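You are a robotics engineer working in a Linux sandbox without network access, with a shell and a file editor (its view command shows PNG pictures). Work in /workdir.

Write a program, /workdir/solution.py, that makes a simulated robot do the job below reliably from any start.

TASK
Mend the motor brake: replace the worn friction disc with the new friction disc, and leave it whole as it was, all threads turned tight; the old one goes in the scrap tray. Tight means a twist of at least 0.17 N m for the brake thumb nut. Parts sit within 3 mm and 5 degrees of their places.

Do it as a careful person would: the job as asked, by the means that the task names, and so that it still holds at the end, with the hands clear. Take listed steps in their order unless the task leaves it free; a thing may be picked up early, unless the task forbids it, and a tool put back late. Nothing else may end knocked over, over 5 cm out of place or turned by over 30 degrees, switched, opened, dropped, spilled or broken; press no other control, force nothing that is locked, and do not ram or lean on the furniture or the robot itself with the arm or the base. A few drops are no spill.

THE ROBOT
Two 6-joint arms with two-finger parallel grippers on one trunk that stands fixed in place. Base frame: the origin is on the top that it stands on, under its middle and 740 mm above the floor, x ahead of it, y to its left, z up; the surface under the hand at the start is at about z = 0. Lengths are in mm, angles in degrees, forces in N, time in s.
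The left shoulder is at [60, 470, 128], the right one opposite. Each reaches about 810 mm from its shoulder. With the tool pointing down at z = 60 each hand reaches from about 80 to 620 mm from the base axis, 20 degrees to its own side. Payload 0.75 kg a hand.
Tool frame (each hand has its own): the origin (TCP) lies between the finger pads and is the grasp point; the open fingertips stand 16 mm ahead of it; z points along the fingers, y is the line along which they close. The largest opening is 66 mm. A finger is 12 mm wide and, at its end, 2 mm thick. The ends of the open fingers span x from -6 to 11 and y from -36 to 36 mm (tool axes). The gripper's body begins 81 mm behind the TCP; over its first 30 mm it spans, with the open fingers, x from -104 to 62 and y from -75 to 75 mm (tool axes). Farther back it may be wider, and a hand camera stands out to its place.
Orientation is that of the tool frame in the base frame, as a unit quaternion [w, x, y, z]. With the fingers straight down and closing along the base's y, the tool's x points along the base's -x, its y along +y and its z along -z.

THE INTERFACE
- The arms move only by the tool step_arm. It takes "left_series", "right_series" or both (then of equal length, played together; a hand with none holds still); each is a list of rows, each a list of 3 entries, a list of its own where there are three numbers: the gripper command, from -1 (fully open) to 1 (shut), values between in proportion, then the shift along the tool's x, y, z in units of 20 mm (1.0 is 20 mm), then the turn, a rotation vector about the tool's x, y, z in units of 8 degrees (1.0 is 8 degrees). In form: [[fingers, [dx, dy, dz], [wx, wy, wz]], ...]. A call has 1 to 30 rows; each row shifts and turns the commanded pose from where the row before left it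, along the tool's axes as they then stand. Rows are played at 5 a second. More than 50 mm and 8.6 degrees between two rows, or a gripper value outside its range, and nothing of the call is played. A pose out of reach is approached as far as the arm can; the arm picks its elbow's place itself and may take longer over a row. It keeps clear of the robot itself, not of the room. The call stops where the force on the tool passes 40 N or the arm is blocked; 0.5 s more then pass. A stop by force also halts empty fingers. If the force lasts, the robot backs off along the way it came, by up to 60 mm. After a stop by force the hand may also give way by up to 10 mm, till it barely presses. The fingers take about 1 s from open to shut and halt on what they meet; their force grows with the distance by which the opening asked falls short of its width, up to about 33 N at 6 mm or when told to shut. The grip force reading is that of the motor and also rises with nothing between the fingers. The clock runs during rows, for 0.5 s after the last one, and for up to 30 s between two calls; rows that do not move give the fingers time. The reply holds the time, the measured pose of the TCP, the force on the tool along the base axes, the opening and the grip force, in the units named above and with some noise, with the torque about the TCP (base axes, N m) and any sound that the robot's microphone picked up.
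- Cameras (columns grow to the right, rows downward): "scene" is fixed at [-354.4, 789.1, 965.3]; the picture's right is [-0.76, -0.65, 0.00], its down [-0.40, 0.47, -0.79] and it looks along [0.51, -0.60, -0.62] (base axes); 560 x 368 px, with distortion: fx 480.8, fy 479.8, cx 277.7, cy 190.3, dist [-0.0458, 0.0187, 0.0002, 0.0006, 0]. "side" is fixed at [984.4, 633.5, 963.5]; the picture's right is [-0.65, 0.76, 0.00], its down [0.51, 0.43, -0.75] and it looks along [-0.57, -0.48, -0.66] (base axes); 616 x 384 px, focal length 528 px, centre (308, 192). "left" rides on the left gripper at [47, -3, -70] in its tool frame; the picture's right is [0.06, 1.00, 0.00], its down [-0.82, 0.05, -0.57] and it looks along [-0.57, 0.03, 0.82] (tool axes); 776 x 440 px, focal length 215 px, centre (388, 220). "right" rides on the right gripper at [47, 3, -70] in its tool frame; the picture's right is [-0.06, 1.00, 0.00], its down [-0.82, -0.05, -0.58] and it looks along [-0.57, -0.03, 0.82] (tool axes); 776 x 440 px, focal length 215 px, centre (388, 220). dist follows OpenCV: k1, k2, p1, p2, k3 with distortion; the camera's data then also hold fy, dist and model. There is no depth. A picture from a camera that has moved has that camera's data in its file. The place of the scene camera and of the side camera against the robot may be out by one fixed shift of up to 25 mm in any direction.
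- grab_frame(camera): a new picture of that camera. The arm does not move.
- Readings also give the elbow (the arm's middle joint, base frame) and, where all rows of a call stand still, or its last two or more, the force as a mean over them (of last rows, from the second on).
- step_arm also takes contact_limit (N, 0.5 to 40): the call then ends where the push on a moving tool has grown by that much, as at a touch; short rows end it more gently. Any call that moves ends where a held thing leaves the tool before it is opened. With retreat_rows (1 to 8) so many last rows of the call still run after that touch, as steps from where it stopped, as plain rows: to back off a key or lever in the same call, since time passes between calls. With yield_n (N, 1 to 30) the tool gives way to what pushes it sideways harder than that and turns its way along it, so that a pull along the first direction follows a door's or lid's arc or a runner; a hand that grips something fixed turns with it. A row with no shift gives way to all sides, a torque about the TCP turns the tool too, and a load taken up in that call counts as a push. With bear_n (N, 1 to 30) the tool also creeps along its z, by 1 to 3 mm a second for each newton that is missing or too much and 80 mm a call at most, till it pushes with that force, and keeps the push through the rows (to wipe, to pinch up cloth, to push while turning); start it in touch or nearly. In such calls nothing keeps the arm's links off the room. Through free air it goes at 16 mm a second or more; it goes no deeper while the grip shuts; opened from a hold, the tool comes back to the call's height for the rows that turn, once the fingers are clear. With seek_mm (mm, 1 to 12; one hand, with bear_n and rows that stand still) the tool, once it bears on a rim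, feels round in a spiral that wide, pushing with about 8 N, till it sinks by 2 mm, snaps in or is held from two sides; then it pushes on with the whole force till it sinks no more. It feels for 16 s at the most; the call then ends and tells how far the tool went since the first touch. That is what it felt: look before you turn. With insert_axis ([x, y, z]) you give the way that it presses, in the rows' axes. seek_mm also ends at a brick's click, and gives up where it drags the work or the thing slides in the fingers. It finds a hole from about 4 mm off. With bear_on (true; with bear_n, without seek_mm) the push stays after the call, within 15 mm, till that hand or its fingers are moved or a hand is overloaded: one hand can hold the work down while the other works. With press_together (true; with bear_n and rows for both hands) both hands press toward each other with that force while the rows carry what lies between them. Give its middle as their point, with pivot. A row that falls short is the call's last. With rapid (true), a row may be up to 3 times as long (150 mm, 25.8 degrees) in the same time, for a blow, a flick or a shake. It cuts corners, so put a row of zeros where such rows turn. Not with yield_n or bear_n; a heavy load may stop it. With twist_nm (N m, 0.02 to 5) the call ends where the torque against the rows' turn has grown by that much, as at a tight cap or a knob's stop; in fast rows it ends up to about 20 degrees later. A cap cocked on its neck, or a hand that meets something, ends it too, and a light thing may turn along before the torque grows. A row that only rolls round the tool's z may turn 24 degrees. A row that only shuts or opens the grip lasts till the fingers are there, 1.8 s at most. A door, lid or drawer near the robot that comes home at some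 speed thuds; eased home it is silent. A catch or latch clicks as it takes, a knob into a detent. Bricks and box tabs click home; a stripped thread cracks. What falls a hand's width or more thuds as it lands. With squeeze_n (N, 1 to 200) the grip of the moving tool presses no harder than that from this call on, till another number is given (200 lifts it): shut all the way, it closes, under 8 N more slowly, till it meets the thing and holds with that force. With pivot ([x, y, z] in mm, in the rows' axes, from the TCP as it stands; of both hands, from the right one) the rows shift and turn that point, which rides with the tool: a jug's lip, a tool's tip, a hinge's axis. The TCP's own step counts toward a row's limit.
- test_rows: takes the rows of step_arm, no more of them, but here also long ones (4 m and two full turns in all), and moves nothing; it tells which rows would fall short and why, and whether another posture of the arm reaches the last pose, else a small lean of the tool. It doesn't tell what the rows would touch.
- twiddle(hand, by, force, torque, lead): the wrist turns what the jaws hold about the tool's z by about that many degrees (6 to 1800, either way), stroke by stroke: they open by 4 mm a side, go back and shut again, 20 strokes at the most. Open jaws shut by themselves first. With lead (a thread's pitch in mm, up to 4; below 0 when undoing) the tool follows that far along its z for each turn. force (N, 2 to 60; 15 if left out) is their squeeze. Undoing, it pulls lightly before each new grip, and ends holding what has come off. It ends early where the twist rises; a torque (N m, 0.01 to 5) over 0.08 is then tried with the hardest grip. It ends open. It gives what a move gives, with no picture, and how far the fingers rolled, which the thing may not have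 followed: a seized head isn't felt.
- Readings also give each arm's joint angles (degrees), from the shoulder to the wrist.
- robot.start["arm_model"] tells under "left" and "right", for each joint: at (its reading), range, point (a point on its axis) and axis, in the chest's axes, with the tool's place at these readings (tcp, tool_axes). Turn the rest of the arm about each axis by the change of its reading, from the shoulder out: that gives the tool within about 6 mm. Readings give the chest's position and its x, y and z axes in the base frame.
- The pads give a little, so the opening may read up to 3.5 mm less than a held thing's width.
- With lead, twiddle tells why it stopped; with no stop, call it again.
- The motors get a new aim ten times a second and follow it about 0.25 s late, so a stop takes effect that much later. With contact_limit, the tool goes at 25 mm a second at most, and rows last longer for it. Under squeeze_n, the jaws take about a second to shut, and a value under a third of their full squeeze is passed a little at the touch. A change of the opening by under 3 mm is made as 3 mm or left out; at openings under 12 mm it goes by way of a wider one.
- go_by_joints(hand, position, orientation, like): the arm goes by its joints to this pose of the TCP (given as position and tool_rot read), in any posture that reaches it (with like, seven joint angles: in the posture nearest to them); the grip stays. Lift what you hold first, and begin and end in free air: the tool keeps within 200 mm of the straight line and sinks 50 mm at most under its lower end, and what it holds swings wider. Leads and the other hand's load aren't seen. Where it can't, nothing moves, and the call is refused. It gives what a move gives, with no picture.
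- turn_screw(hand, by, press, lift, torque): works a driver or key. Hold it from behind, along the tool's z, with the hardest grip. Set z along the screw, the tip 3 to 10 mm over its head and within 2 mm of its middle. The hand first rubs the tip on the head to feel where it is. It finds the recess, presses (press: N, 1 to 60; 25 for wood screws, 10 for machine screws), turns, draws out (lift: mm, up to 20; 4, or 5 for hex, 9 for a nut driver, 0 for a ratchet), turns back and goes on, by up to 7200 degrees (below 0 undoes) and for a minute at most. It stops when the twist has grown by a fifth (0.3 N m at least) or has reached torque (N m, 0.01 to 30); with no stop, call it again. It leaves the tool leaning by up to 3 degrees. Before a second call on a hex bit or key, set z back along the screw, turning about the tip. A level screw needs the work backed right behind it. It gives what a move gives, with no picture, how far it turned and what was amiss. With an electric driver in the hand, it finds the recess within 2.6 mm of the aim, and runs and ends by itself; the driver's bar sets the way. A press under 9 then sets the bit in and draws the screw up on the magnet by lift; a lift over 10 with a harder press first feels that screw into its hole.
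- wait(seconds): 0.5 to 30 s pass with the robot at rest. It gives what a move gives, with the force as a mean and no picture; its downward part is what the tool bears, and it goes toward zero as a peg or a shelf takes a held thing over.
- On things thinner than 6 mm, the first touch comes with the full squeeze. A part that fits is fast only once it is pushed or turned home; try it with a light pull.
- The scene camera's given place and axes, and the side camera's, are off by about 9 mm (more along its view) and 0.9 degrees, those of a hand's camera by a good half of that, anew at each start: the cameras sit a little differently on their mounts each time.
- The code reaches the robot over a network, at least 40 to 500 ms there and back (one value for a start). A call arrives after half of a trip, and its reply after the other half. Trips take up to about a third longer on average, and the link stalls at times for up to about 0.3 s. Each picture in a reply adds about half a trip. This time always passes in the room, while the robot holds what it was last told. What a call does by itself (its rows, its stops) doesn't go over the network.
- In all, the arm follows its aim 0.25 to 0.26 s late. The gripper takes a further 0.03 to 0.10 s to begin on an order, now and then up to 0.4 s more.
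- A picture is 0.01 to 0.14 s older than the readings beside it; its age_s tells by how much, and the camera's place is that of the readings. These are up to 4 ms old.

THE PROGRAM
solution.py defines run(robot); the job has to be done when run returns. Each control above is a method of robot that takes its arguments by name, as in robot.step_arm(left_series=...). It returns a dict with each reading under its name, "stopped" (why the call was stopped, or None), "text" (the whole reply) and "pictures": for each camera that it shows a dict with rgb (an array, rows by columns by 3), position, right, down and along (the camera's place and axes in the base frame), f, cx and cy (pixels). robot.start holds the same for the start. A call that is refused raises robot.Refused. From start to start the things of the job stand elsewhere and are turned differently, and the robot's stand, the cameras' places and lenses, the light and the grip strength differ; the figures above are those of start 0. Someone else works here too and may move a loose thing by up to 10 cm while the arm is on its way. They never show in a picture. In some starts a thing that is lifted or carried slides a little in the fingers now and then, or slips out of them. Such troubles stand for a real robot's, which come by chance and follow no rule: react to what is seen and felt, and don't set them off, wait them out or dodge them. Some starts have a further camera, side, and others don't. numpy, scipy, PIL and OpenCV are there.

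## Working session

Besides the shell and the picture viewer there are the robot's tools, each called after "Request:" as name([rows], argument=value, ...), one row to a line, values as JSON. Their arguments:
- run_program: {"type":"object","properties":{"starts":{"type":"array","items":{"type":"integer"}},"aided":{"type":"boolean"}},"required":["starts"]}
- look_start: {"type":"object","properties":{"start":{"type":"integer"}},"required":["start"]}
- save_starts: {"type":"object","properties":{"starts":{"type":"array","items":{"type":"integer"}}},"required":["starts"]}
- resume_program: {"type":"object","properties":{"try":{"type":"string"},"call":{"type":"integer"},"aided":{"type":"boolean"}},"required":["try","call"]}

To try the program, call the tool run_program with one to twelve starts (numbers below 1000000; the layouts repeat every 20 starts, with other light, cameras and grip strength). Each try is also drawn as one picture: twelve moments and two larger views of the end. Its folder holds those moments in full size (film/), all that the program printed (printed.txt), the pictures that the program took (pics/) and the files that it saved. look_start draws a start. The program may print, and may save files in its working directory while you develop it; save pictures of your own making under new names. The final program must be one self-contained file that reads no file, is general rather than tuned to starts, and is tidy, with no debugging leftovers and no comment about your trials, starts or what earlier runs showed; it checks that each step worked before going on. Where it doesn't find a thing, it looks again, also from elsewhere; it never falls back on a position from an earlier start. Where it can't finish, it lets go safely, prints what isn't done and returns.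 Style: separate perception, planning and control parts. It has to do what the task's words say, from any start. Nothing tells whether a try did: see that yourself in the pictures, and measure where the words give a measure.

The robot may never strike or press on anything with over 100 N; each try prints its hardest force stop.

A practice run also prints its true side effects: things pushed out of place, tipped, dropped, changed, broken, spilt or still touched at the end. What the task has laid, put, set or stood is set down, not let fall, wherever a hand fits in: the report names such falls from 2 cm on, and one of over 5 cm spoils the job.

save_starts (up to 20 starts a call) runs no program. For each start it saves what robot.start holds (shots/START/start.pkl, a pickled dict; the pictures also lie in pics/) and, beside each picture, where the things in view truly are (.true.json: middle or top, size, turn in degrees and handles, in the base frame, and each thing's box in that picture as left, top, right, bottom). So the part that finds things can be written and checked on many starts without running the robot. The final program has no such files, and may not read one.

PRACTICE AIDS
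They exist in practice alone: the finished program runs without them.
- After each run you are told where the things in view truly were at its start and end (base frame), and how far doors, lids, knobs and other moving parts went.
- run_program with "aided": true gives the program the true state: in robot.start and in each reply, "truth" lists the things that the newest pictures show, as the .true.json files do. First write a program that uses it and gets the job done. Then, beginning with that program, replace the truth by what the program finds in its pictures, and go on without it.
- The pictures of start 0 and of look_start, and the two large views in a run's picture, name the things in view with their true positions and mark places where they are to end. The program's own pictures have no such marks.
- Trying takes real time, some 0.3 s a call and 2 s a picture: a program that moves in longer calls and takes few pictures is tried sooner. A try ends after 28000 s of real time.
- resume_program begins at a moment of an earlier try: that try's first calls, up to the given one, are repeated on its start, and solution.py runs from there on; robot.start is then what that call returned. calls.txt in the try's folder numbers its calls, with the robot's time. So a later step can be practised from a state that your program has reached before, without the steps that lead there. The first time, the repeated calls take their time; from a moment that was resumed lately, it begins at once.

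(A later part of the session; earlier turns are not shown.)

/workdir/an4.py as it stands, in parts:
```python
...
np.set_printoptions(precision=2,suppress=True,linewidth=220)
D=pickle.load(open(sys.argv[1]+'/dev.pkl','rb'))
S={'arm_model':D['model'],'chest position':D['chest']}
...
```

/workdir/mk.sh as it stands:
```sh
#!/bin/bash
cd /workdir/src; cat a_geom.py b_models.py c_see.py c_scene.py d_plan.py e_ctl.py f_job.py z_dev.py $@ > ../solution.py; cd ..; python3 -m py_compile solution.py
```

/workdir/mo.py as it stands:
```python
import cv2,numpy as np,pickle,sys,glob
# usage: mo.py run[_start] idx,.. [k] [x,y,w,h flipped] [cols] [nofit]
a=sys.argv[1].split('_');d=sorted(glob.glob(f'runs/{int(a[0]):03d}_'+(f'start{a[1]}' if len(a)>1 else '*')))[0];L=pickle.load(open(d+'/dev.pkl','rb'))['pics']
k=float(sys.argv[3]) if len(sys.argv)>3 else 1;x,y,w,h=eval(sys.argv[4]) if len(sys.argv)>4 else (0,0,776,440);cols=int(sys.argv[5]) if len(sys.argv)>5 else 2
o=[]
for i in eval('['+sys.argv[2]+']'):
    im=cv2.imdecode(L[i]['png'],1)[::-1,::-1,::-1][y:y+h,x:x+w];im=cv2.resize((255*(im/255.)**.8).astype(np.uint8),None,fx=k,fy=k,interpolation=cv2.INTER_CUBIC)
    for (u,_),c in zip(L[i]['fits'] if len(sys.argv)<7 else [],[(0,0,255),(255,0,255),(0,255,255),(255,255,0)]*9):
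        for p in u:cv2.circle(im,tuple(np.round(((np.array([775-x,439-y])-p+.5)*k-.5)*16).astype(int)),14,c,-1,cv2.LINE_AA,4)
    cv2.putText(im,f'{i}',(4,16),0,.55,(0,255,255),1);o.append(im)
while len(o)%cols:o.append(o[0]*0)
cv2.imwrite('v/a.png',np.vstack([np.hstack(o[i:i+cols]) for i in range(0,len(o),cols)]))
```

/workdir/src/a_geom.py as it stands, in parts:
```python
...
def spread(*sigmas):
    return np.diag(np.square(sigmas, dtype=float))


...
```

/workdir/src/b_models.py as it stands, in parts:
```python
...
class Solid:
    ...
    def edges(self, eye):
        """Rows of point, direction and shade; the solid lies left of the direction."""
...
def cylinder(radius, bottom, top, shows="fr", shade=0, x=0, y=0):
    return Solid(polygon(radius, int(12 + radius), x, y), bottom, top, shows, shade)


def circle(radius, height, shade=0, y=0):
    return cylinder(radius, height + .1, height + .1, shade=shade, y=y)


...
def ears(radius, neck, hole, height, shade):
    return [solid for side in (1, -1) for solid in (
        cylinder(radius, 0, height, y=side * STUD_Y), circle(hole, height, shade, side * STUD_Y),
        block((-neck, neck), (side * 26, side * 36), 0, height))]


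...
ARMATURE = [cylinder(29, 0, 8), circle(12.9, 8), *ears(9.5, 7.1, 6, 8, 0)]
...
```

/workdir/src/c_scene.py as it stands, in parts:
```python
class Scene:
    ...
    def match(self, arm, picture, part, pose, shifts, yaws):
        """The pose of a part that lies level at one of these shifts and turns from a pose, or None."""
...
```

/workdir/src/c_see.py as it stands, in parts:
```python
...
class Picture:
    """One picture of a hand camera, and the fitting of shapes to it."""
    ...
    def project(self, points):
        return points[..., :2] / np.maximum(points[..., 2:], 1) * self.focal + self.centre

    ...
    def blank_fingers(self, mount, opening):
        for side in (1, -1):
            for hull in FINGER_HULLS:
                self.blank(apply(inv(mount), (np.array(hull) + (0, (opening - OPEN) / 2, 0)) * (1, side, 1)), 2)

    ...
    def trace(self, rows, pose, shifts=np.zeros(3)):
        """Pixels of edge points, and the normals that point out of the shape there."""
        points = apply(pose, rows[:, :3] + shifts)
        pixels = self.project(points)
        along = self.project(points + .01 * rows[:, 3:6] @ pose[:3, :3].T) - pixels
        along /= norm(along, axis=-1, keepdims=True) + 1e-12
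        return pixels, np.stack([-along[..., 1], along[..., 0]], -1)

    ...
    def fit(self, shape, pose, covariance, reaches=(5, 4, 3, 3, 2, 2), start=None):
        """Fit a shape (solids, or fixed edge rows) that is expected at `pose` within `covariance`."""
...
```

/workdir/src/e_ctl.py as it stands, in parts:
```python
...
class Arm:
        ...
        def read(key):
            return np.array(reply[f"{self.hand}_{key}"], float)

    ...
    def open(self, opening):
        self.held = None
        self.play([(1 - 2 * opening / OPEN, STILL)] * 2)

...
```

View /workdir/v/a.png

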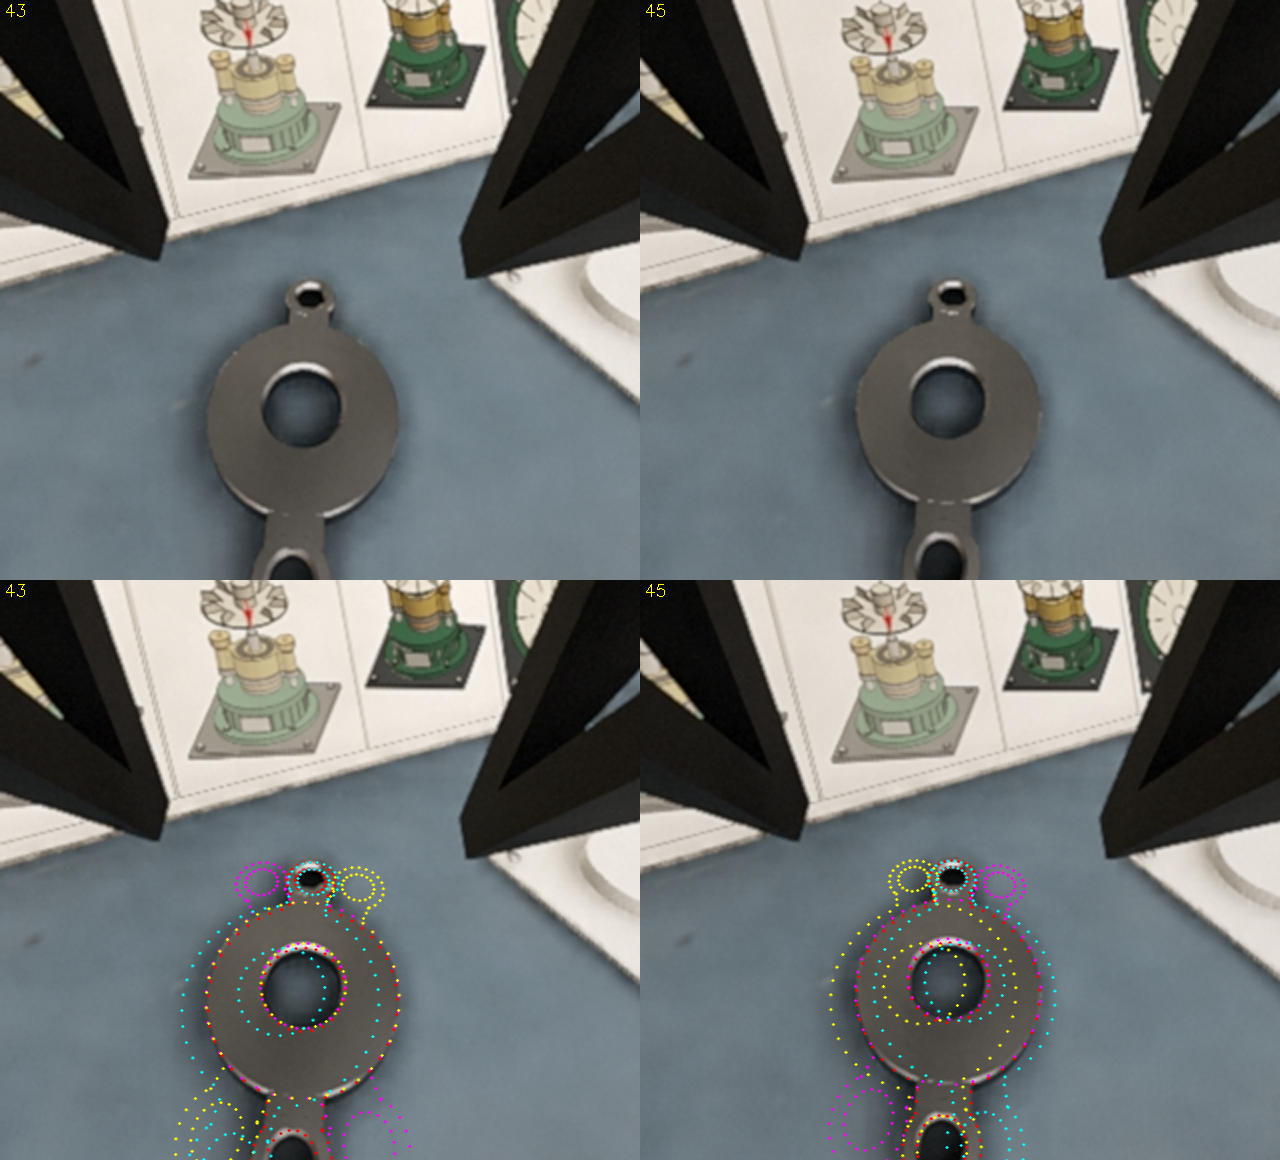

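```bash
cd /workdir; python3 - <<'E'
import glob,re,collections
for d in sorted(glob.glob('runs/01[345]_*')):
    last=None;out=collections.defaultdict(list)
    for l in open(d+'/notes.txt'):
        m=re.match(r'(\d+)\|\d+ match (.*?) (\d\.\d\d) (\d\.\d\d) \[(.*)\]',l)
        if m and m[1]!=last:
            last=m[1];v=[float(x) for x in m[5].split()];out[m[2]].append('%s/%s/z%.0f'%(m[3],m[4],v[2]))
    print(d)
    for k,v in out.items():print('   ',k,' '.join(v[:12]))
E
```

```text
runs/013_start0
    new disc 1.00/1.00/z4
    fan 0.95/1.00/z-1
runs/013_start27
runs/014_start21
    new disc 0.97/1.00/z4 0.97/1.00/z2 0.93/1.00/z-0
    fan 0.96/1.00/z-2
    left thumb nut 1.00/1.00/z4
    right thumb nut 0.92/1.00/z-1
    magnet 1.00/1.00/z-2
    armature 0.81/1.00/z-1
    worn disc 0.95/1.00/z-1
runs/014_start25
    new disc 0.85/1.00/z7 0.95/1.00/z-2 0.98/1.00/z0
    fan 0.90/1.00/z-0
    left thumb nut 1.00/1.00/z3
    right thumb nut 0.95/1.00/z2
    magnet 0.99/1.00/z-1
    armature 0.83/1.00/z-1
    worn disc 0.91/1.00/z-0
runs/014_start26
    new disc 0.42/0.62/z-1 0.89/1.00/z4 0.92/1.00/z-0
    fan 0.89/1.00/z-1
    left thumb nut 0.87/1.00/z0
    right thumb nut 0.89/1.00/z3
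    magnet 0.89/1.00/z-2
    armature 0.78/1.00/z1
    worn disc 0.88/1.00/z-1
runs/014_start27
    new disc 0.99/1.00/z3 0.94/1.00/z3 0.93/1.00/z1
    fan 0.91/1.00/z1
    left thumb nut 1.00/1.00/z5
    right thumb nut 0.97/1.00/z2
    magnet 0.97/1.00/z-1
    armature 0.81/1.00/z-3
    worn disc 0.81/1.00/z-2
runs/014_start36
    new disc 0.93/1.00/z8 0.93/1.00/z0 0.97/1.00/z-2
    fan 0.93/1.00/z2
    left thumb nut 0.97/1.00/z3
    right thumb nut 1.00/1.00/z4
    magnet 0.93/1.00/z1
    armature 0.74/1.00/z-3
    worn disc 0.78/1.00/z-2
runs/014_start39
    new disc 1.00/1.00/z1 0.98/1.00/z4 0.97/1.00/z1
    fan 0.89/1.00/z-1
    left thumb nut 0.84/1.00/z1
    right thumb nut 0.97/1.00/z1
    magnet 0.94/1.00/z-2
    armature 0.78/1.00/z0
    worn disc 0.78/1.00/z-4
runs/015_start21
    new disc 0.97/1.00/z4 0.96/1.00/z2 0.92/1.00/z0
    fan 0.91/1.00/z-2
    left thumb nut 1.00/1.00/z3 1.00/1.00/z1 0.97/1.00/z-0 0.61/0.67/z-0 0.45/0.92/z-2 0.74/0.79/z-1 0.13/0.00/z0 1.00/1.00/z-1 0.79/1.00/z2 0.61/0.83/z-1
    right thumb nut 0.89/1.00/z0 0.97/1.00/z-0 0.97/1.00/z0
    magnet 0.92/1.00/z0 0.98/1.00/z-1 0.92/1.00/z0
    armature 0.84/1.00/z0 0.81/1.00/z1 0.81/1.00/z-1
    worn disc 0.96/1.00/z-1
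runs/015_start25
    new disc 0.91/1.00/z5 0.97/1.00/z1 0.93/1.00/z-0
    fan 0.95/1.00/z-0 0.91/1.00/z1 0.95/1.00/z-1
    left thumb nut 1.00/1.00/z3 1.00/1.00/z1 0.97/1.00/z-1
    right thumb nut 0.97/1.00/z2 1.00/1.00/z1 0.97/1.00/z-1
    magnet 0.99/1.00/z0 1.00/1.00/z-2 0.99/1.00/z0
    armature 0.87/1.00/z1 0.78/1.00/z-3 0.87/1.00/z1
    worn disc 0.95/1.00/z-1
runs/015_start26
    new disc 0.38/0.62/z-1 0.93/1.00/z4 0.97/1.00/z0
    fan 0.94/1.00/z-1
    left thumb nut 0.87/1.00/z1
    right thumb nut 0.87/1.00/z2
    magnet 0.88/1.00/z1
    armature 0.74/1.00/z1 0.53/1.00/z-4 0.27/0.41/z-2 0.50/1.00/z-3 0.32/0.33/z-8 0.58/1.00/z-3 0.30/1.00/z2 0.52/1.00/z-3 0.28/1.00/z-3 0.50/1.00/z-3 0.30/1.00/z2 0.57/1.00/z-3
    worn disc 0.89/1.00/z-1
runs/015_start27
    new disc 0.96/1.00/z2
    fan 0.85/1.00/z1
runs/015_start36
    new disc 0.89/1.00/z9 0.97/1.00/z-1 0.98/1.00/z-1
    fan 0.91/1.00/z1 0.92/1.00/z-0 0.90/1.00/z-0
    left thumb nut 0.95/1.00/z4 0.13/0.00/z-0 0.55/0.42/z-1 1.00/1.00/z5 0.92/1.00/z-2
    right thumb nut 1.00/1.00/z4 0.95/1.00/z1 0.03/0.00/z-0 0.45/0.42/z-1 0.97/1.00/z4 1.00/1.00/z1
    magnet 0.92/1.00/z-5 0.97/1.00/z1 0.90/1.00/z1
    armature 0.74/1.00/z-2 0.61/1.00/z-2 0.76/1.00/z3
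    worn disc 0.81/1.00/z-2
runs/015_start39
    new disc 1.00/1.00/z1 0.98/1.00/z4 0.95/1.00/z1
    fan 0.85/1.00/z-1 0.89/1.00/z-0 0.90/1.00/z0
    left thumb nut 0.95/1.00/z5 1.00/1.00/z2 0.97/1.00/z-2
    right thumb nut 0.97/1.00/z1 1.00/1.00/z-1 0.95/1.00/z0
    magnet 0.95/1.00/z-2 0.95/1.00/z-0 0.89/1.00/z1
    armature 0.73/1.00/z0 0.87/1.00/z1 0.73/1.00/z-0
    worn disc 0.88/1.00/z-0
```

```bash
cd /workdir; awk -F'|' '$1>=490 && $1<=600' runs/015_start21/notes.txt | cut -c1-170 | head -110;  awk -F'|' '$1>=378 && $1<=395' runs/015_start36/notes.txt | cut -c1-170 | head -30
```

```text
491|1064 pic 62 right [296.15 -47.83 147.57]
491|1064 look right 0.87 [ 0.14 -0.1  -0.32  0.05  0.03 -0.  ] off [-1.64 -0.97  1.02  1.46  0.84  5.68] [297.45  -5.87  -0.7 ]
491|1064 on brake right thumb nut 0 0.82 1.00 [ 0.06 -0.42  0.05  0.24  0.08  0.  ]
491|1064 on brake right thumb nut 3 0.84 1.00 [ 0.02 -0.63  0.55  0.29  0.09  0.  ]
491|1064 on brake right thumb nut 6 0.84 1.00 [-0.04 -0.86  1.09  0.35  0.07 -0.  ]
491|1064 tight 0.27 0.55
491|1064 MARK tighten right thumb nut cpu 16
494|1074 pic 63 left [168.45 285.88 100.77]
494|1074 match left thumb nut 1.00 1.00 [ 0.63  0.32  0.63 -0.01  0.01 -0.  ]
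496|1076 pic 64 left [169.49 286.59  47.24]
496|1076 match left thumb nut 0.97 1.00 [-0.35 -0.11 -0.11  0.07  0.02 -0.  ]
498|1080 settle [-0.27  0.   -1.28  0.    0.1  -0.03]
499|1082 grip left thumb nut 22.60
501|1087 STOPPED stopped in row 7 (left hand): the held thing left the tool; the commanded pose is now the measured one
501|1087 TEXT heard: thud
501|1087 TROUBLE the left thumb nut has left the fingers
501|1087 MARK trouble cpu 16
508|1097 pic 65 left [225.15 319.64 299.55]
508|1097 match left thumb nut 0.61 0.67 [-10.88  -1.35  -0.19   0.1    0.02   0.16]
510|1101 pic 66 right [ 281.08 -226.13   95.23]
510|1101 match left thumb nut 0.45 0.92 [ 23.61 -21.53  -2.17  -0.     0.05   1.89]
510|1101 match left thumb nut 0.37 0.54 [ -0.83 -25.44   1.85  -0.01  -0.03   0.  ]
510|1101 match left thumb nut 0.37 0.54 [ 12.22 -22.66   1.55   0.01  -0.03   0.01]
510|1101 match left thumb nut 0.24 0.33 [  6.06 -29.32   2.14   0.04  -0.01   0.01]
510|1101 TROUBLE the left thumb nut is not where it was
510|1101 MARK trouble cpu 17
517|1113 pic 67 right [ 224.69 -320.1   299.91]
517|1113 match left thumb nut 0.74 0.79 [-18.12 -18.11  -0.84  -0.01   0.02   0.  ]
519|1118 pic 68 left [313.6   73.94  93.59]
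519|1118 match left thumb nut 0.13 0.00 [23.64 -6.88  0.39  0.01 -0.    0.  ]
519|1118 match left thumb nut 0.13 0.00 [ -9.1  -27.13   0.38  -0.02  -0.    -0.  ]
519|1118 match left thumb nut 0.11 0.00 [-0.89 16.82  0.31  0.   -0.   -0.  ]
519|1118 match left thumb nut 0.11 0.00 [18.7  12.77  0.54  0.01  0.01  0.  ]
519|1118 TROUBLE the left thumb nut is not where it was
519|1118 MARK trouble cpu 17
526|1130 pic 69 left [225.47 318.85 299.63]
526|1130 match left thumb nut 1.00 1.00 [ 0.99 -0.3  -1.39 -0.01  0.01  3.96]
528|1134 pic 70 left [219.31 325.95  93.66]
528|1134 match left thumb nut 0.79 1.00 [ 0.08 -3.41  2.09 -0.01 -0.01 -0.  ]
530|1136 pic 71 left [218.87 321.15  42.85]
530|1136 match left thumb nut 0.61 0.83 [-0.14 -0.71 -1.23  0.07  0.03  0.  ]
532|1141 settle [ 0.33 -0.18  0.11 -0.33 -0.13 -0.12]
533|1142 grip left thumb nut 22.60
536|1150 pic 72 left [297.12  35.3  178.15]
536|1150 held left thumb nut 0.83 [ 0.89  0.23 -4.07 -1.45 -1.28 -0.01]
536|1150 look left 0.84 [-0.   -0.26 -0.5   0.04  0.01 -0.11] off [-0.59  0.07 -0.61  3.95 -1.29 -8.2 ] [297.45  -5.87  -0.7 ]
538|1153 pic 73 left [298.86  33.74 139.09]
538|1153 held left thumb nut 0.76 [ 0.59 -0.22 -1.1   0.47  0.18  0.01]
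538|1153 look left 0.82 [ 0.09  0.   -0.26  0.01  0.03 -0.01] off [-0.6   0.1  -0.62  3.97 -1.29 -8.22] [297.47  -5.88  -0.7 ]
539|1156 align 12.00 [-1.18 -0.12 -1.77 -0.03  0.06 -0.26] [ 0.3  1.1 -0.7]
540|1158 align 12.00 [-0.18  0.37 -1.06  0.09  0.21  0.02] [-0.8  2.4 -2. ]
541|1160 press 0.00 9.00 [ 0.09 -0.59 16.27 -0.13 -0.2  -0.02] [-4.1  8.1  7.9]
542|1165 press 1.20 9.00 [ 0.28 -0.77 16.29 -0.1  -0.08 -0.47] [-5.5 10.7  6.6]
543|1170 press 2.40 9.00 [ 0.57 -1.89 15.72 -0.01 -0.16 -0.88] [  5.5 -10.   15.6]
545|1171 pic 74 left [297.84  32.82 137.66]
545|1171 held left thumb nut 0.72 [ 0.12  0.01 -1.   -0.26  1.86 -0.03]
545|1171 look left 0.79 [0.04 0.12 0.09 0.   0.02 0.01] off [-0.62  0.09 -0.62  3.98 -1.27 -8.23] [297.46  -5.87  -0.7 ]
546|1174 align 12.00 [ 0.78  0.77 -1.62  0.2  -0.02 -0.05] [-1.7  1.6 -2.9]
547|1175 align 12.00 [ 0.66  0.61 -1.54  0.45  0.13  0.14] [ 0.2 -1.6 -0.5]
548|1177 align 12.00 [ 0.44  0.4  -1.54  0.47  0.22  0.  ] [ 1.  -3.1 -0.1]
549|1178 align 12.00 [-0.07  0.2  -1.35  0.55  0.18  0.09] [-0.9  0.8 -1.3]
550|1181 press 0.00 9.00 [ 0.11 -0.1  16.49 -0.64 -0.19 -0.07] [ 1.  -3.  14.4]
551|1186 press 1.20 9.00 [ 0.33 -0.43 16.12 -0.76 -0.19 -0.04] [-3.4  5.8  8. ]
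552|1190 press 2.40 9.00 [ 0.52 -1.2  15.94 -0.95 -0.16 -0.39] [ 2.8 -5.3 14.6]
554|1192 pic 75 left [299.07  34.1  135.64]
554|1192 held left thumb nut 0.77 [-1.12  0.04  0.86 -0.05  0.63 -0.01]
554|1192 look left 0.82 [-0.01  0.2  -0.13  0.03  0.01  0.01] off [-0.63  0.08 -0.57  3.98 -1.27 -8.23] [297.44  -5.86  -0.7 ]
555|1194 align 12.00 [ 0.09 -0.78  0.75 -0.46 -0.22 -0.11] [-2.1  2.  -1.4]
556|1196 align 12.00 [-0.73 -0.67  0.54 -0.37 -0.05 -0.1 ] [ 3.1 -6.2  1. ]
557|1198 align 12.00 [-0.21 -0.57  0.34 -0.39 -0.16  0.19] [-5.   8.9 -4.3]
558|1200 align 12.00 [-0.42  0.72 -1.19 -0.07 -0.01 -0.24] [ 0.1  1.1 -2.5]
559|1202 press 0.00 9.00 [-0.08 -0.73 15.11  0.2   0.19  0.24] [-1.2  2.6  8.8]
560|1207 press 1.20 9.00 [ 0.12 -1.03 15.1   0.34  0.29 -0.15] [-3.3  6.5  7.4]
561|1212 press 2.40 9.00 [ 0.79 -2.28 15.    0.38  0.4  -0.54] [ 1.8 -4.6 13.1]
563|1213 pic 76 left [299.37  35.01 137.07]
563|1213 held left thumb nut 0.70 [-0.12  0.05  0.23 -0.09  0.3  -0.  ]
563|1213 look left 0.78 [ 0.02 -0.18  0.23 -0.05 -0.    0.01] off [-0.63  0.08 -0.61  4.   -1.28 -8.23] [297.45  -5.87  -0.7 ]
564|1216 align 12.00 [ 0.31  0.57 -1.91 -0.1  -0.2  -0.08] [-0.4 -0.4 -1. ]
565|1217 align 12.00 [-0.07 -0.25 -0.45 -0.24 -0.06  0.13] [ 3.4 -6.   1.8]
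566|1220 press 0.00 9.00 [ 0.08  1.32  7.62  1.17  0.46 -0.12] [-0.6  2.8  2.7]
567|1222 seated [ 0.19  1.58  4.97  1.41  0.58 -0.1 ] [ 2.9 -3.7 12.6]
572|1228 pic 77 left [298.5   35.78 146.76]
572|1228 look left 0.81 [ 0.06  0.02  0.4   0.01 -0.02  0.04] off [-0.63  0.07 -0.67  3.98 -1.21 -8.18] [297.44  -5.87  -0.69]
572|1228 on brake left thumb nut 5.50 0.34 0.75 [ 0.45 -0.38  8.17  0.15  0.2  -0.  ]
572|1228 on brake left thumb nut 9.50 0.32 0.75 [ 0.37 -0.09  9.34  0.08  0.17 -0.  ]
572|1228 on brake left thumb nut 13.50 0.32 0.58 [ 0.02  0.06 13.25  0.    0.03  0.  ]
572|1228 check left thumb nut None
572|1228 MARK refit left thumb nut cpu 19
574|1231 pic 78 left [298.11  33.94 171.27]
574|1231 look left 0.83 [-0.04 -0.16  0.22 -0.02 -0.02  0.01] off [-0.61  0.07 -0.72  3.97 -1.2  -8.15] [297.42  -5.86  -0.69]
576|1233 pic 79 left [296.65  34.68 150.13]
576|1233 look left 0.82 [-0.17  0.11 -0.2   0.07  0.01 -0.01] off [-0.59  0.09 -0.71  3.94 -1.16 -8.14] [297.41  -5.85  -0.69]
578|1239 settle [-0.37  0.2  -0.85  0.03  0.2  -0.11]
579|1242 stroke 0.01 23.20 [-0.02 -0.44  0.38] [-0.2 -0.6  0.2]
581|1248 STOPPED stopped in row 4 (left hand): the held thing left the tool; the commanded pose is now the measured one
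581|1248 stroke 0.01 13.00 [0.29 0.05 2.25] [-0.6 -0.2 -0.4]
582|1250 TROUBLE the fingers missed the left thumb nut
582|1250 MARK trouble cpu 19
589|1263 pic 80 left [297.88  34.27 170.46]
589|1263 look left 0.84 [-0.   -0.43 -0.11  0.03 -0.01  0.  ] off [-0.56  0.2  -0.88  3.92 -1.08 -8.11] [297.39  -5.85  -0.69]
591|1266 pic 81 left [297.85  34.7  149.43]
591|1266 look left 0.82 [-0.02 -0.04 -0.09  0.02 -0.01  0.02] off [-0.55  0.22 -0.89  3.9  -1.08 -8.07] [297.4   -5.85  -0.7 ]
593|1272 settle [-0.7  -0.19 -1.59  0.44  0.38  0.06]
594|1274 settle [ 0.23 -0.2   1.46  0.56  0.21  0.03]
595|1278 stroke 0.01 22.90 [-0.11  0.18 -0.57] [ 2.4 -5.5  0.7]
597|1284 stroke 0.01 23.20 [-0.01 -0.32  0.53] [-2.7  3.3  0.1]
599|1290 stroke 0.02 22.90 [ 0.23 -0.69  1.33] [-3.1  4.6  0.1]
378|788 pic 54 right [295.12  95.08 135.38]
378|788 look right 0.74 [-0.02  0.24  0.33 -0.   -0.03  0.01] off [ 0.42 -0.6   0.59 -0.94  0.25 -1.71] [293.13  97.97   0.41]
378|788 on brake magnet 0.00 0.86 0.92 [-0.05 -0.22  0.04 -0.06  0.1   0.03]
378|788 on brake magnet 4.00 0.87 0.92 [-0.05 -0.25  0.06 -0.09  0.07  0.05]
378|788 on brake magnet 8.00 0.19 0.29 [ 0.26  0.29  6.42 -0.48  0.44 -0.86]
378|788 check magnet 0.06
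378|788 MARK refit magnet cpu 16
381|798 pic 55 left [167.51 217.52  97.66]
381|798 match right thumb nut 0.95 1.00 [ 0.55  3.47  1.27  0.01 -0.03  0.  ]
383|801 pic 56 left [169.51 221.14  45.5 ]
383|801 match right thumb nut 0.03 0.00 [ 3.15 -1.71 -0.25  0.   -0.01 -0.  ]
383|801 match right thumb nut 0.00 0.00 [-4.71  2.13 -0.25  0.    0.   -0.  ]
383|801 match right thumb nut 0.00 0.00 [ 0.34  4.38  0.55 -0.   -0.    0.  ]
383|801 match right thumb nut 0.00 0.00 [-1.62 -5.39  0.08  0.    0.    0.  ]
383|801 TROUBLE the right thumb nut is not where it was
383|801 MARK trouble cpu 16
390|814 pic 57 left [225.29 319.07 299.65]
390|814 match right thumb nut 0.45 0.42 [ 7.41 -2.61 -1.04  0.03 -0.01  0.  ]
390|814 match right thumb nut 1.00 1.00 [ 1.78 -5.07 -1.28  0.03  0.02  0.  ]
392|818 pic 58 left [277.58 465.28  95.23]
392|818 match right thumb nut 0.97 1.00 [-0.01 -3.42  4.3  -0.01 -0.07 -0.  ]
394|820 pic 59 left [278.17 460.33  44.26]
394|820 match right thumb nut 1.00 1.00 [-0.41 -0.42  0.54  0.02  0.05 -0.  ]
```

```bash
cd /workdir; python3 mo.py 15_21 65,66,67,69 1 0,0,776,440 2; cp v/a.png v/b.png; python3 mo.py 15_21 64,70,71,72,73,77 2 270,130,240,230 3 nofit
```

```text
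(no output)
```

View /workdir/v/b.png

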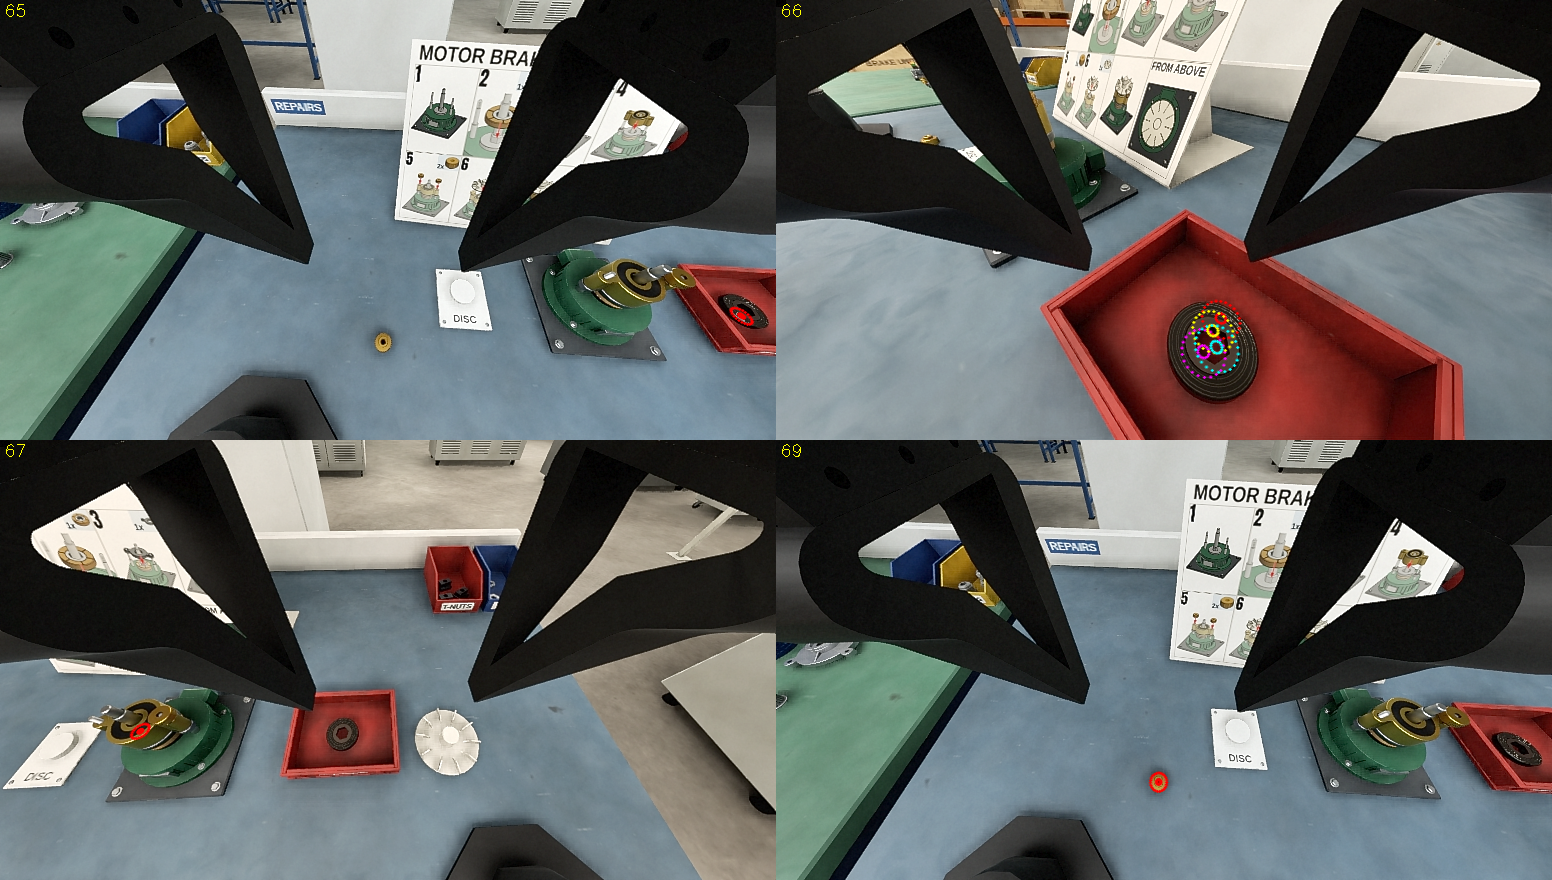

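View /workdir/v/a.png

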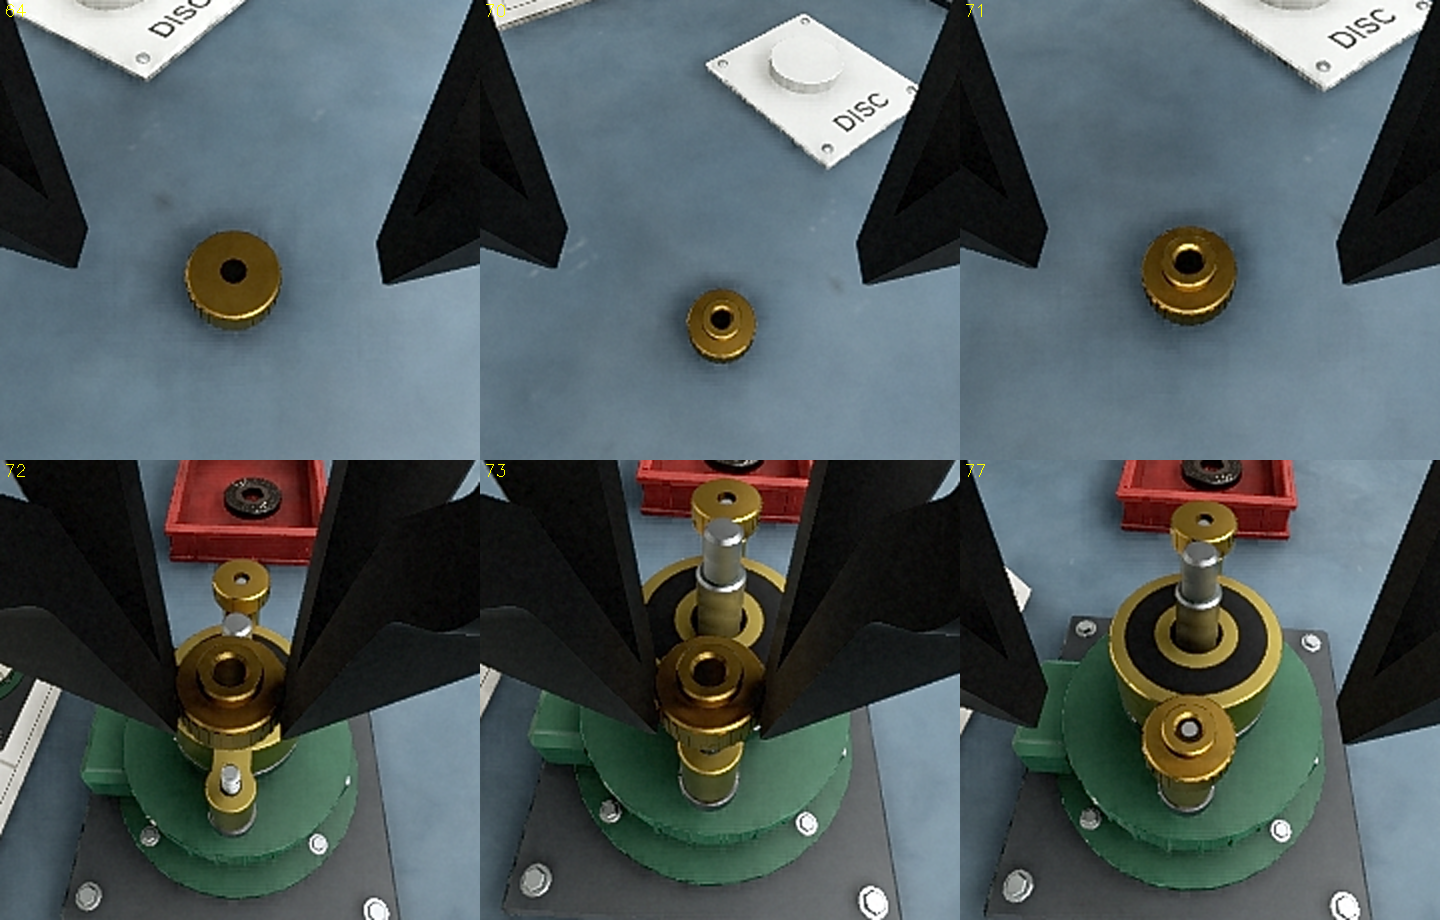

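```bash
cd /workdir; cat > lib.py <<'E'
import pickle,glob,numpy as np,cv2,re
src=''.join(open('src/'+f).read() for f in 'a_geom.py b_models.py c_see.py c_scene.py d_plan.py'.split())
def note(*a):pass
def show(*a):pass
exec(src)
np.set_printoptions(precision=2,suppress=True,linewidth=200)
_C={}
def load(d):
    if d not in _C:_C[d]=pickle.load(open(glob.glob('runs/'+d)[0]+'/dev.pkl','rb'))
    return _C[d]
_F={}
def intr(d,hand):
    import json
    if (d,hand) not in _F:
        f=sorted(glob.glob('runs/'+d+f'/pics/*{hand}.json'))
        _F[d,hand]=json.load(open(f[0]))
    return _F[d,hand]
def pic(d,i):
    r=load(d)['pics'][i];j=intr(d,r['hand'])
    p=Picture(dict(rgb=cv2.imdecode(r['png'],1),f=j['f'],cx=j['cx'],cy=j['cy']),r['gains']);p.blank_fingers(r['mount'],r['width']);return p,r
def matches(d,name,kind='match'):
    "picture index and fit number of first fit of a part"
    out=[];idx=None;n=0
    for l in open('runs/'+d+'/notes.txt'):
        w=l.split()
        if len(w)>2 and w[1]=='pic':idx=int(w[2]);seen=False
        elif len(w)>2 and w[1]==kind and l.split(' ',2)[2].startswith(name) and not seen:out.append(idx);seen=True
    return out
def vis(p,sets,k=3,box=None):
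    im=np.clip(255*(np.clip(p.image,0,255)/255)**.8,0,255).astype(np.uint8)[...,::-1]
    us=[p.trace(p.edges(s,pose),pose)[0] for s,pose in sets]
    c=us[0].mean(0).astype(int) if box is None else np.array(box[:2]);h=80 if box is None else box[2]
    im=cv2.copyMakeBorder(im,h,h,h,h,0)[c[1]:c[1]+2*h,c[0]:c[0]+2*h];im=cv2.resize(im,None,fx=k,fy=k,interpolation=cv2.INTER_CUBIC)
    for u,col in zip(us,[(0,0,255),(255,0,255),(0,255,255)]*5):
        for q in u:cv2.circle(im,tuple(np.round(((q-c+h+.5)*k-.5)*16).astype(int)),14,col,-1,cv2.LINE_AA,4)
    return im[::-1,::-1]
def sheet(o,cols=3,f='v/a.png'):
    o=list(o)
    while len(o)%cols:o.append(o[0]*0)
    cv2.imwrite(f,np.vstack([np.hstack(o[i:i+cols]) for i in range(0,len(o),cols)]))
E
ls runs/015_start26/ runs/015_start26/pics | head -20; python3 -c "
import pickle;d=pickle.load(open('runs/015_start26/dev.pkl','rb'));print(d['model']['left']['range'],d['model']['left']['at'])"; cat runs/015_start26/pics/$(ls runs/015_start26/pics | grep json | head -1)
```

```text
runs/015_start26/:
calls.txt
dev.pkl
film
film.png
notes.txt
pics
printed.txt
solution.py

runs/015_start26/pics:
000_left.json
000_left.png
000_right.json
000_right.png
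000_scene.json
000_scene.png
000_side.json
000_side.png
006_left.json
[[-175.0, 175.0], [-104.0, 70.0], [0.0, 0.0], [2.0, 178.0], [-175.0, 175.0], [-105.0, 126.0], [-175.0, 175.0]] [-0.12, -2.23, 0.01, 78.52, 0.09, 104.34, -0.21]
{"position": [350.6, 467.6, 372.1], "right": [-0.0568, 0.9984, 0.0005], "down": [0.8231, 0.0465, 0.566], "along": [0.5651, 0.0326, -0.8244], "f": 214.7, "cx": 388.0, "cy": 220.0, "age_s": 0.038}
```

```bash
cd /workdir; cat > t_arm.py <<'E'
from lib import *
S=[]
for d in sorted(x[5:] for x in glob.glob('runs/01[45]_*')):
    for i in matches(d,'armature'):
        p,r=pic(d,i)
        if not r['fits']:continue
        pose=r['fits'][0][1] if np.linalg.norm(r['fits'][-1][1][:3,3])<250 else r['fits'][-1][1]
        S.append((d,i,p,pose))
print(len(S))
def model(q):
    R,H,hole,eh,er,neck=q
    return [cylinder(R,0,H),circle(hole,H),*ears(er,neck,eh,H,0)]
def Q(m):return np.array([p.fit(m,pose,spread(6,6,4,.6,.6,8)).quality for d,i,p,pose in S])
q=np.array([29,8,12.9,6,9.5,7.1]);print(Q(model(q)))
sheet([vis(p,[(ARMATURE,pose)],3,(*p.project(pose[:3,3]).astype(int),80)) for d,i,p,pose in S[:1]+S[2:5]+S[-6:-1]])
for k in (2,3,4,5):
    for dv in (-1,-.5,.5,1):
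        t=q.copy();t[k]+=dv;x=Q(model(t));print(k,t[k],x.mean().round(3),np.sort(x)[:4])
E
python3 t_arm.py
```

```text
30
[0.78 0.83 0.78 0.75 0.72 0.78 0.82 0.82 0.8  0.88 0.78 0.83 0.74 0.58 0.62 0.54 0.71 0.57 0.63 0.5  0.59 0.52 0.65 0.58 0.74 0.64 0.76 0.73 0.88 0.73]
2 11.9 0.721 [0.62 0.63 0.66 0.66]
2 12.4 0.692 [0.59 0.6  0.61 0.65]
2 13.4 0.696 [0.57 0.58 0.59 0.59]
2 13.9 0.637 [0.56 0.57 0.59 0.59]
3 5.0 0.793 [0.71 0.72 0.72 0.74]
3 5.5 0.74 [0.57 0.57 0.59 0.6 ]
3 6.5 0.734 [0.56 0.59 0.59 0.59]
3 7.0 0.644 [0.48 0.52 0.53 0.53]
4 8.5 0.666 [0.44 0.48 0.5  0.5 ]
4 9.0 0.708 [0.51 0.52 0.53 0.54]
4 10.0 0.668 [0.49 0.49 0.53 0.54]
4 10.5 0.641 [0.45 0.46 0.49 0.53]
5 6.1 0.669 [0.47 0.47 0.49 0.5 ]
5 6.6 0.689 [0.47 0.47 0.52 0.53]
5 7.6 0.692 [0.48 0.5  0.53 0.53]
5 8.1 0.681 [0.48 0.5  0.51 0.55]
```

View /workdir/v/a.png

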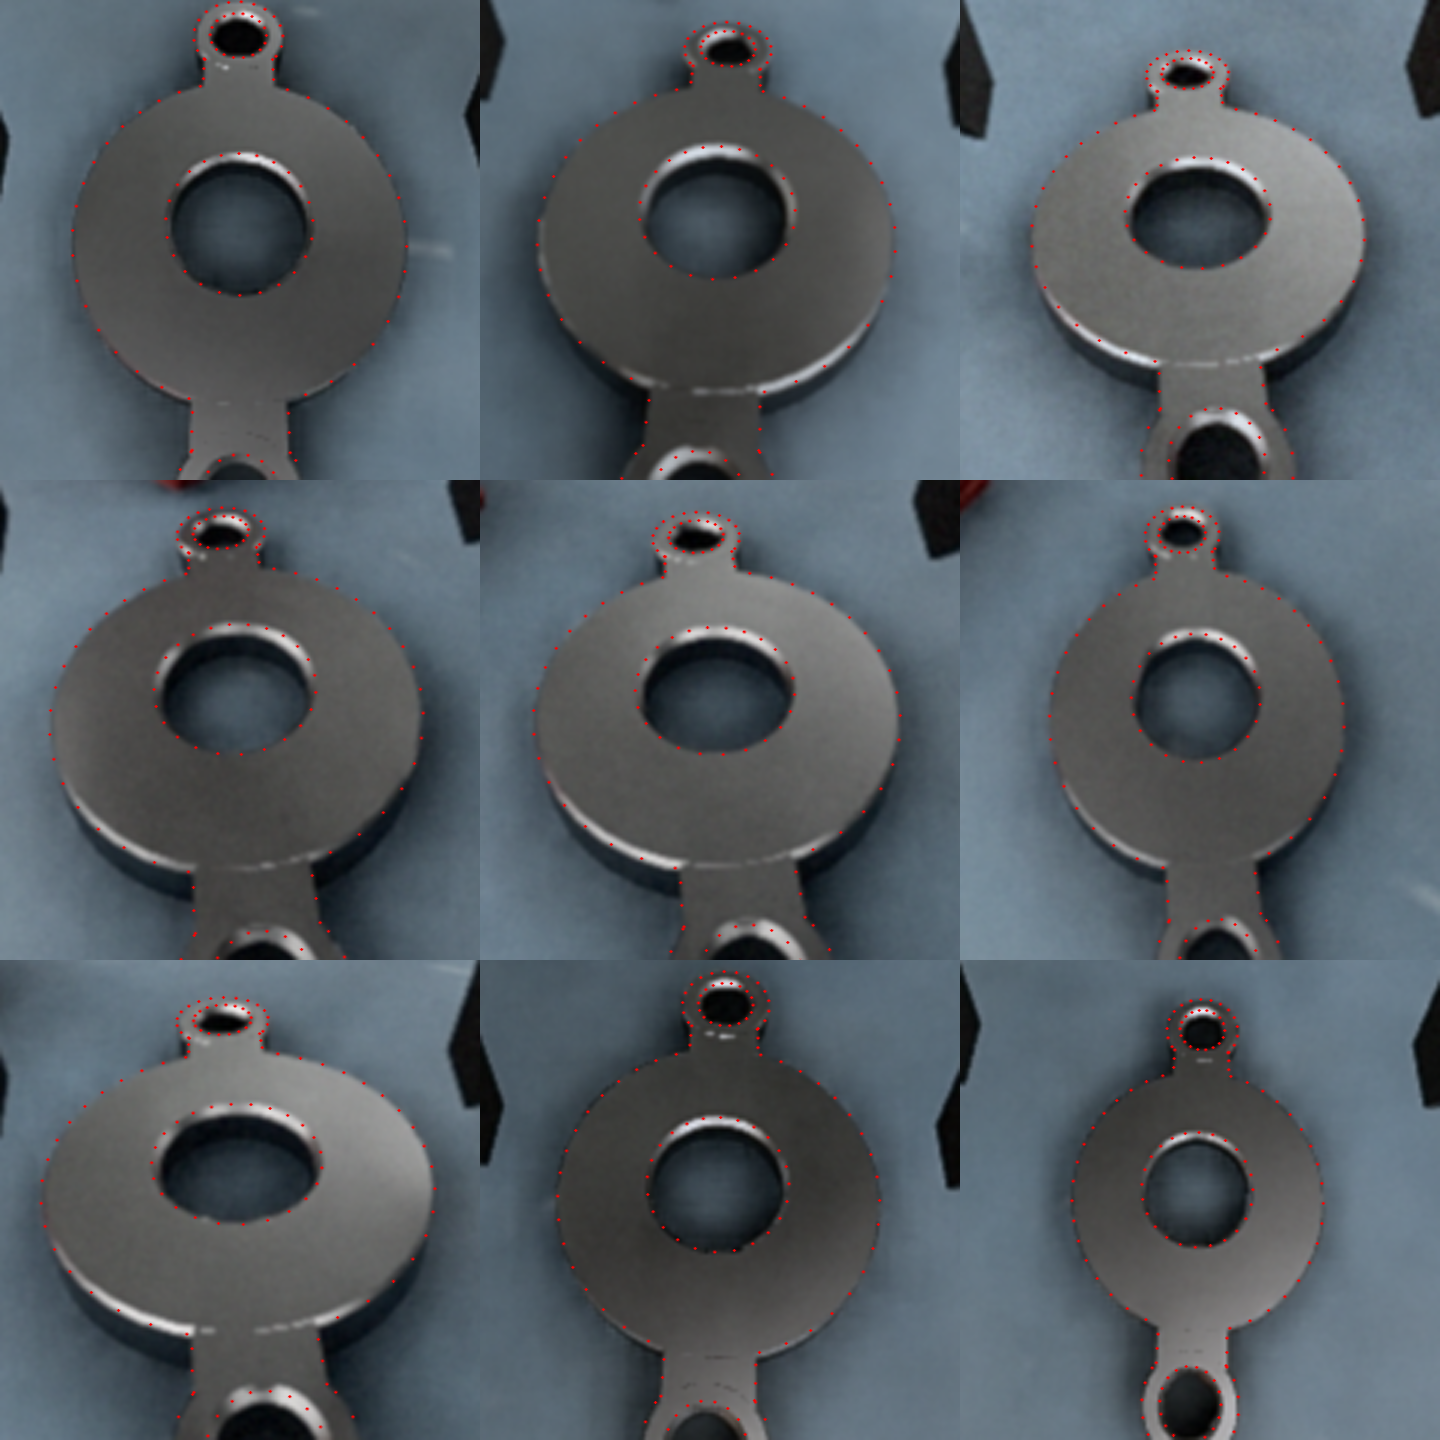

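```bash
cd /workdir; cat > t_arm.py <<'E'
from lib import *
S=[]
for d in sorted(x[5:] for x in glob.glob('runs/01[45]_*')):
    for i in matches(d,'armature'):
        p,r=pic(d,i)
        if not r['fits']:continue
        pose=r['fits'][0][1] if np.linalg.norm(r['fits'][-1][1][:3,3])<250 else r['fits'][-1][1]
        S.append((d,i,p,pose))
H=[]
for d in sorted(x[5:] for x in glob.glob('runs/015_*')):
    for i in matches(d,'armature','held')[:3]:
        p,r=pic(d,i);H.append((d,i,p,r['fits'][0][1]))
def model(q):
    R,hole,hz,eh,ez,er,neck=q
    return [cylinder(R,0,8),circle(hole,8)]*0+[cylinder(R,0,hz),circle(hole,hz),*ears(er,neck,eh,hz,0)]
def Q(m,S):
    F=[p.fit(m,pose,spread(6,6,4,.6,.6,8)) for d,i,p,pose in S]
    return np.array([f.quality for f in F]),np.array([(inv(s[3])@f.pose)[:3,3] for f,s in zip(F,S)])
q=np.array([29,12,8,5,8,9.5,7.1]);best=0
for it in range(2):
  for k in (1,3,0,5,6):
    for dv in (0,-.3,.3):
        t=q.copy();t[k]+=dv;x,_=Q(model(t),S);y,_=Q(model(t),H);v=x.mean()+y.mean()*.6
        if v>best+.002:best=v;qb=t;print(t,x.mean().round(3),np.sort(x)[:4],y.mean().round(3),np.sort(y)[:3])
    q=qb
print(Q(ARMATURE,H)[0]);print(Q(model(q),H));print(Q(model(q),S)[1].mean(0))
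E
python3 t_arm.py
```

```text
[29.  12.   8.   5.   8.   9.5  7.1] 0.785 [0.69 0.7  0.72 0.74] 0.779 [0.58 0.59 0.6 ]
[29.  12.   8.   5.3  8.   9.5  7.1] 0.794 [0.71 0.71 0.72 0.73] 0.81 [0.58 0.6  0.67]
[0.73 0.7  0.81 0.78 0.82 0.8  0.74 0.71 0.75 0.7  0.75 0.74 0.67]
(array([0.91, 0.91, 0.93, 0.84, 0.88, 0.91, 0.7 , 0.58, 0.6 , 0.67, 0.84, 0.9 , 0.85]), array([[-0.09,  0.11, -0.34],
       [-0.01,  0.01, -0.62],
       [-0.15,  0.4 ,  0.1 ],
       [ 0.05,  0.2 , -0.78],
       [ 0.03, -0.84,  0.18],
       [-0.02,  0.1 , -0.61],
       [-0.07, -0.23, -0.75],
       [-0.21, -0.11, -0.17],
       [-0.11, -0.45, -0.03],
       [-0.24, -0.81,  0.28],
       [ 0.12,  0.48, -0.46],
       [ 0.11,  0.36, -0.66],
       [ 0.15,  0.3 , -0.59]]))
[ 0.01  0.01 -0.09]
```

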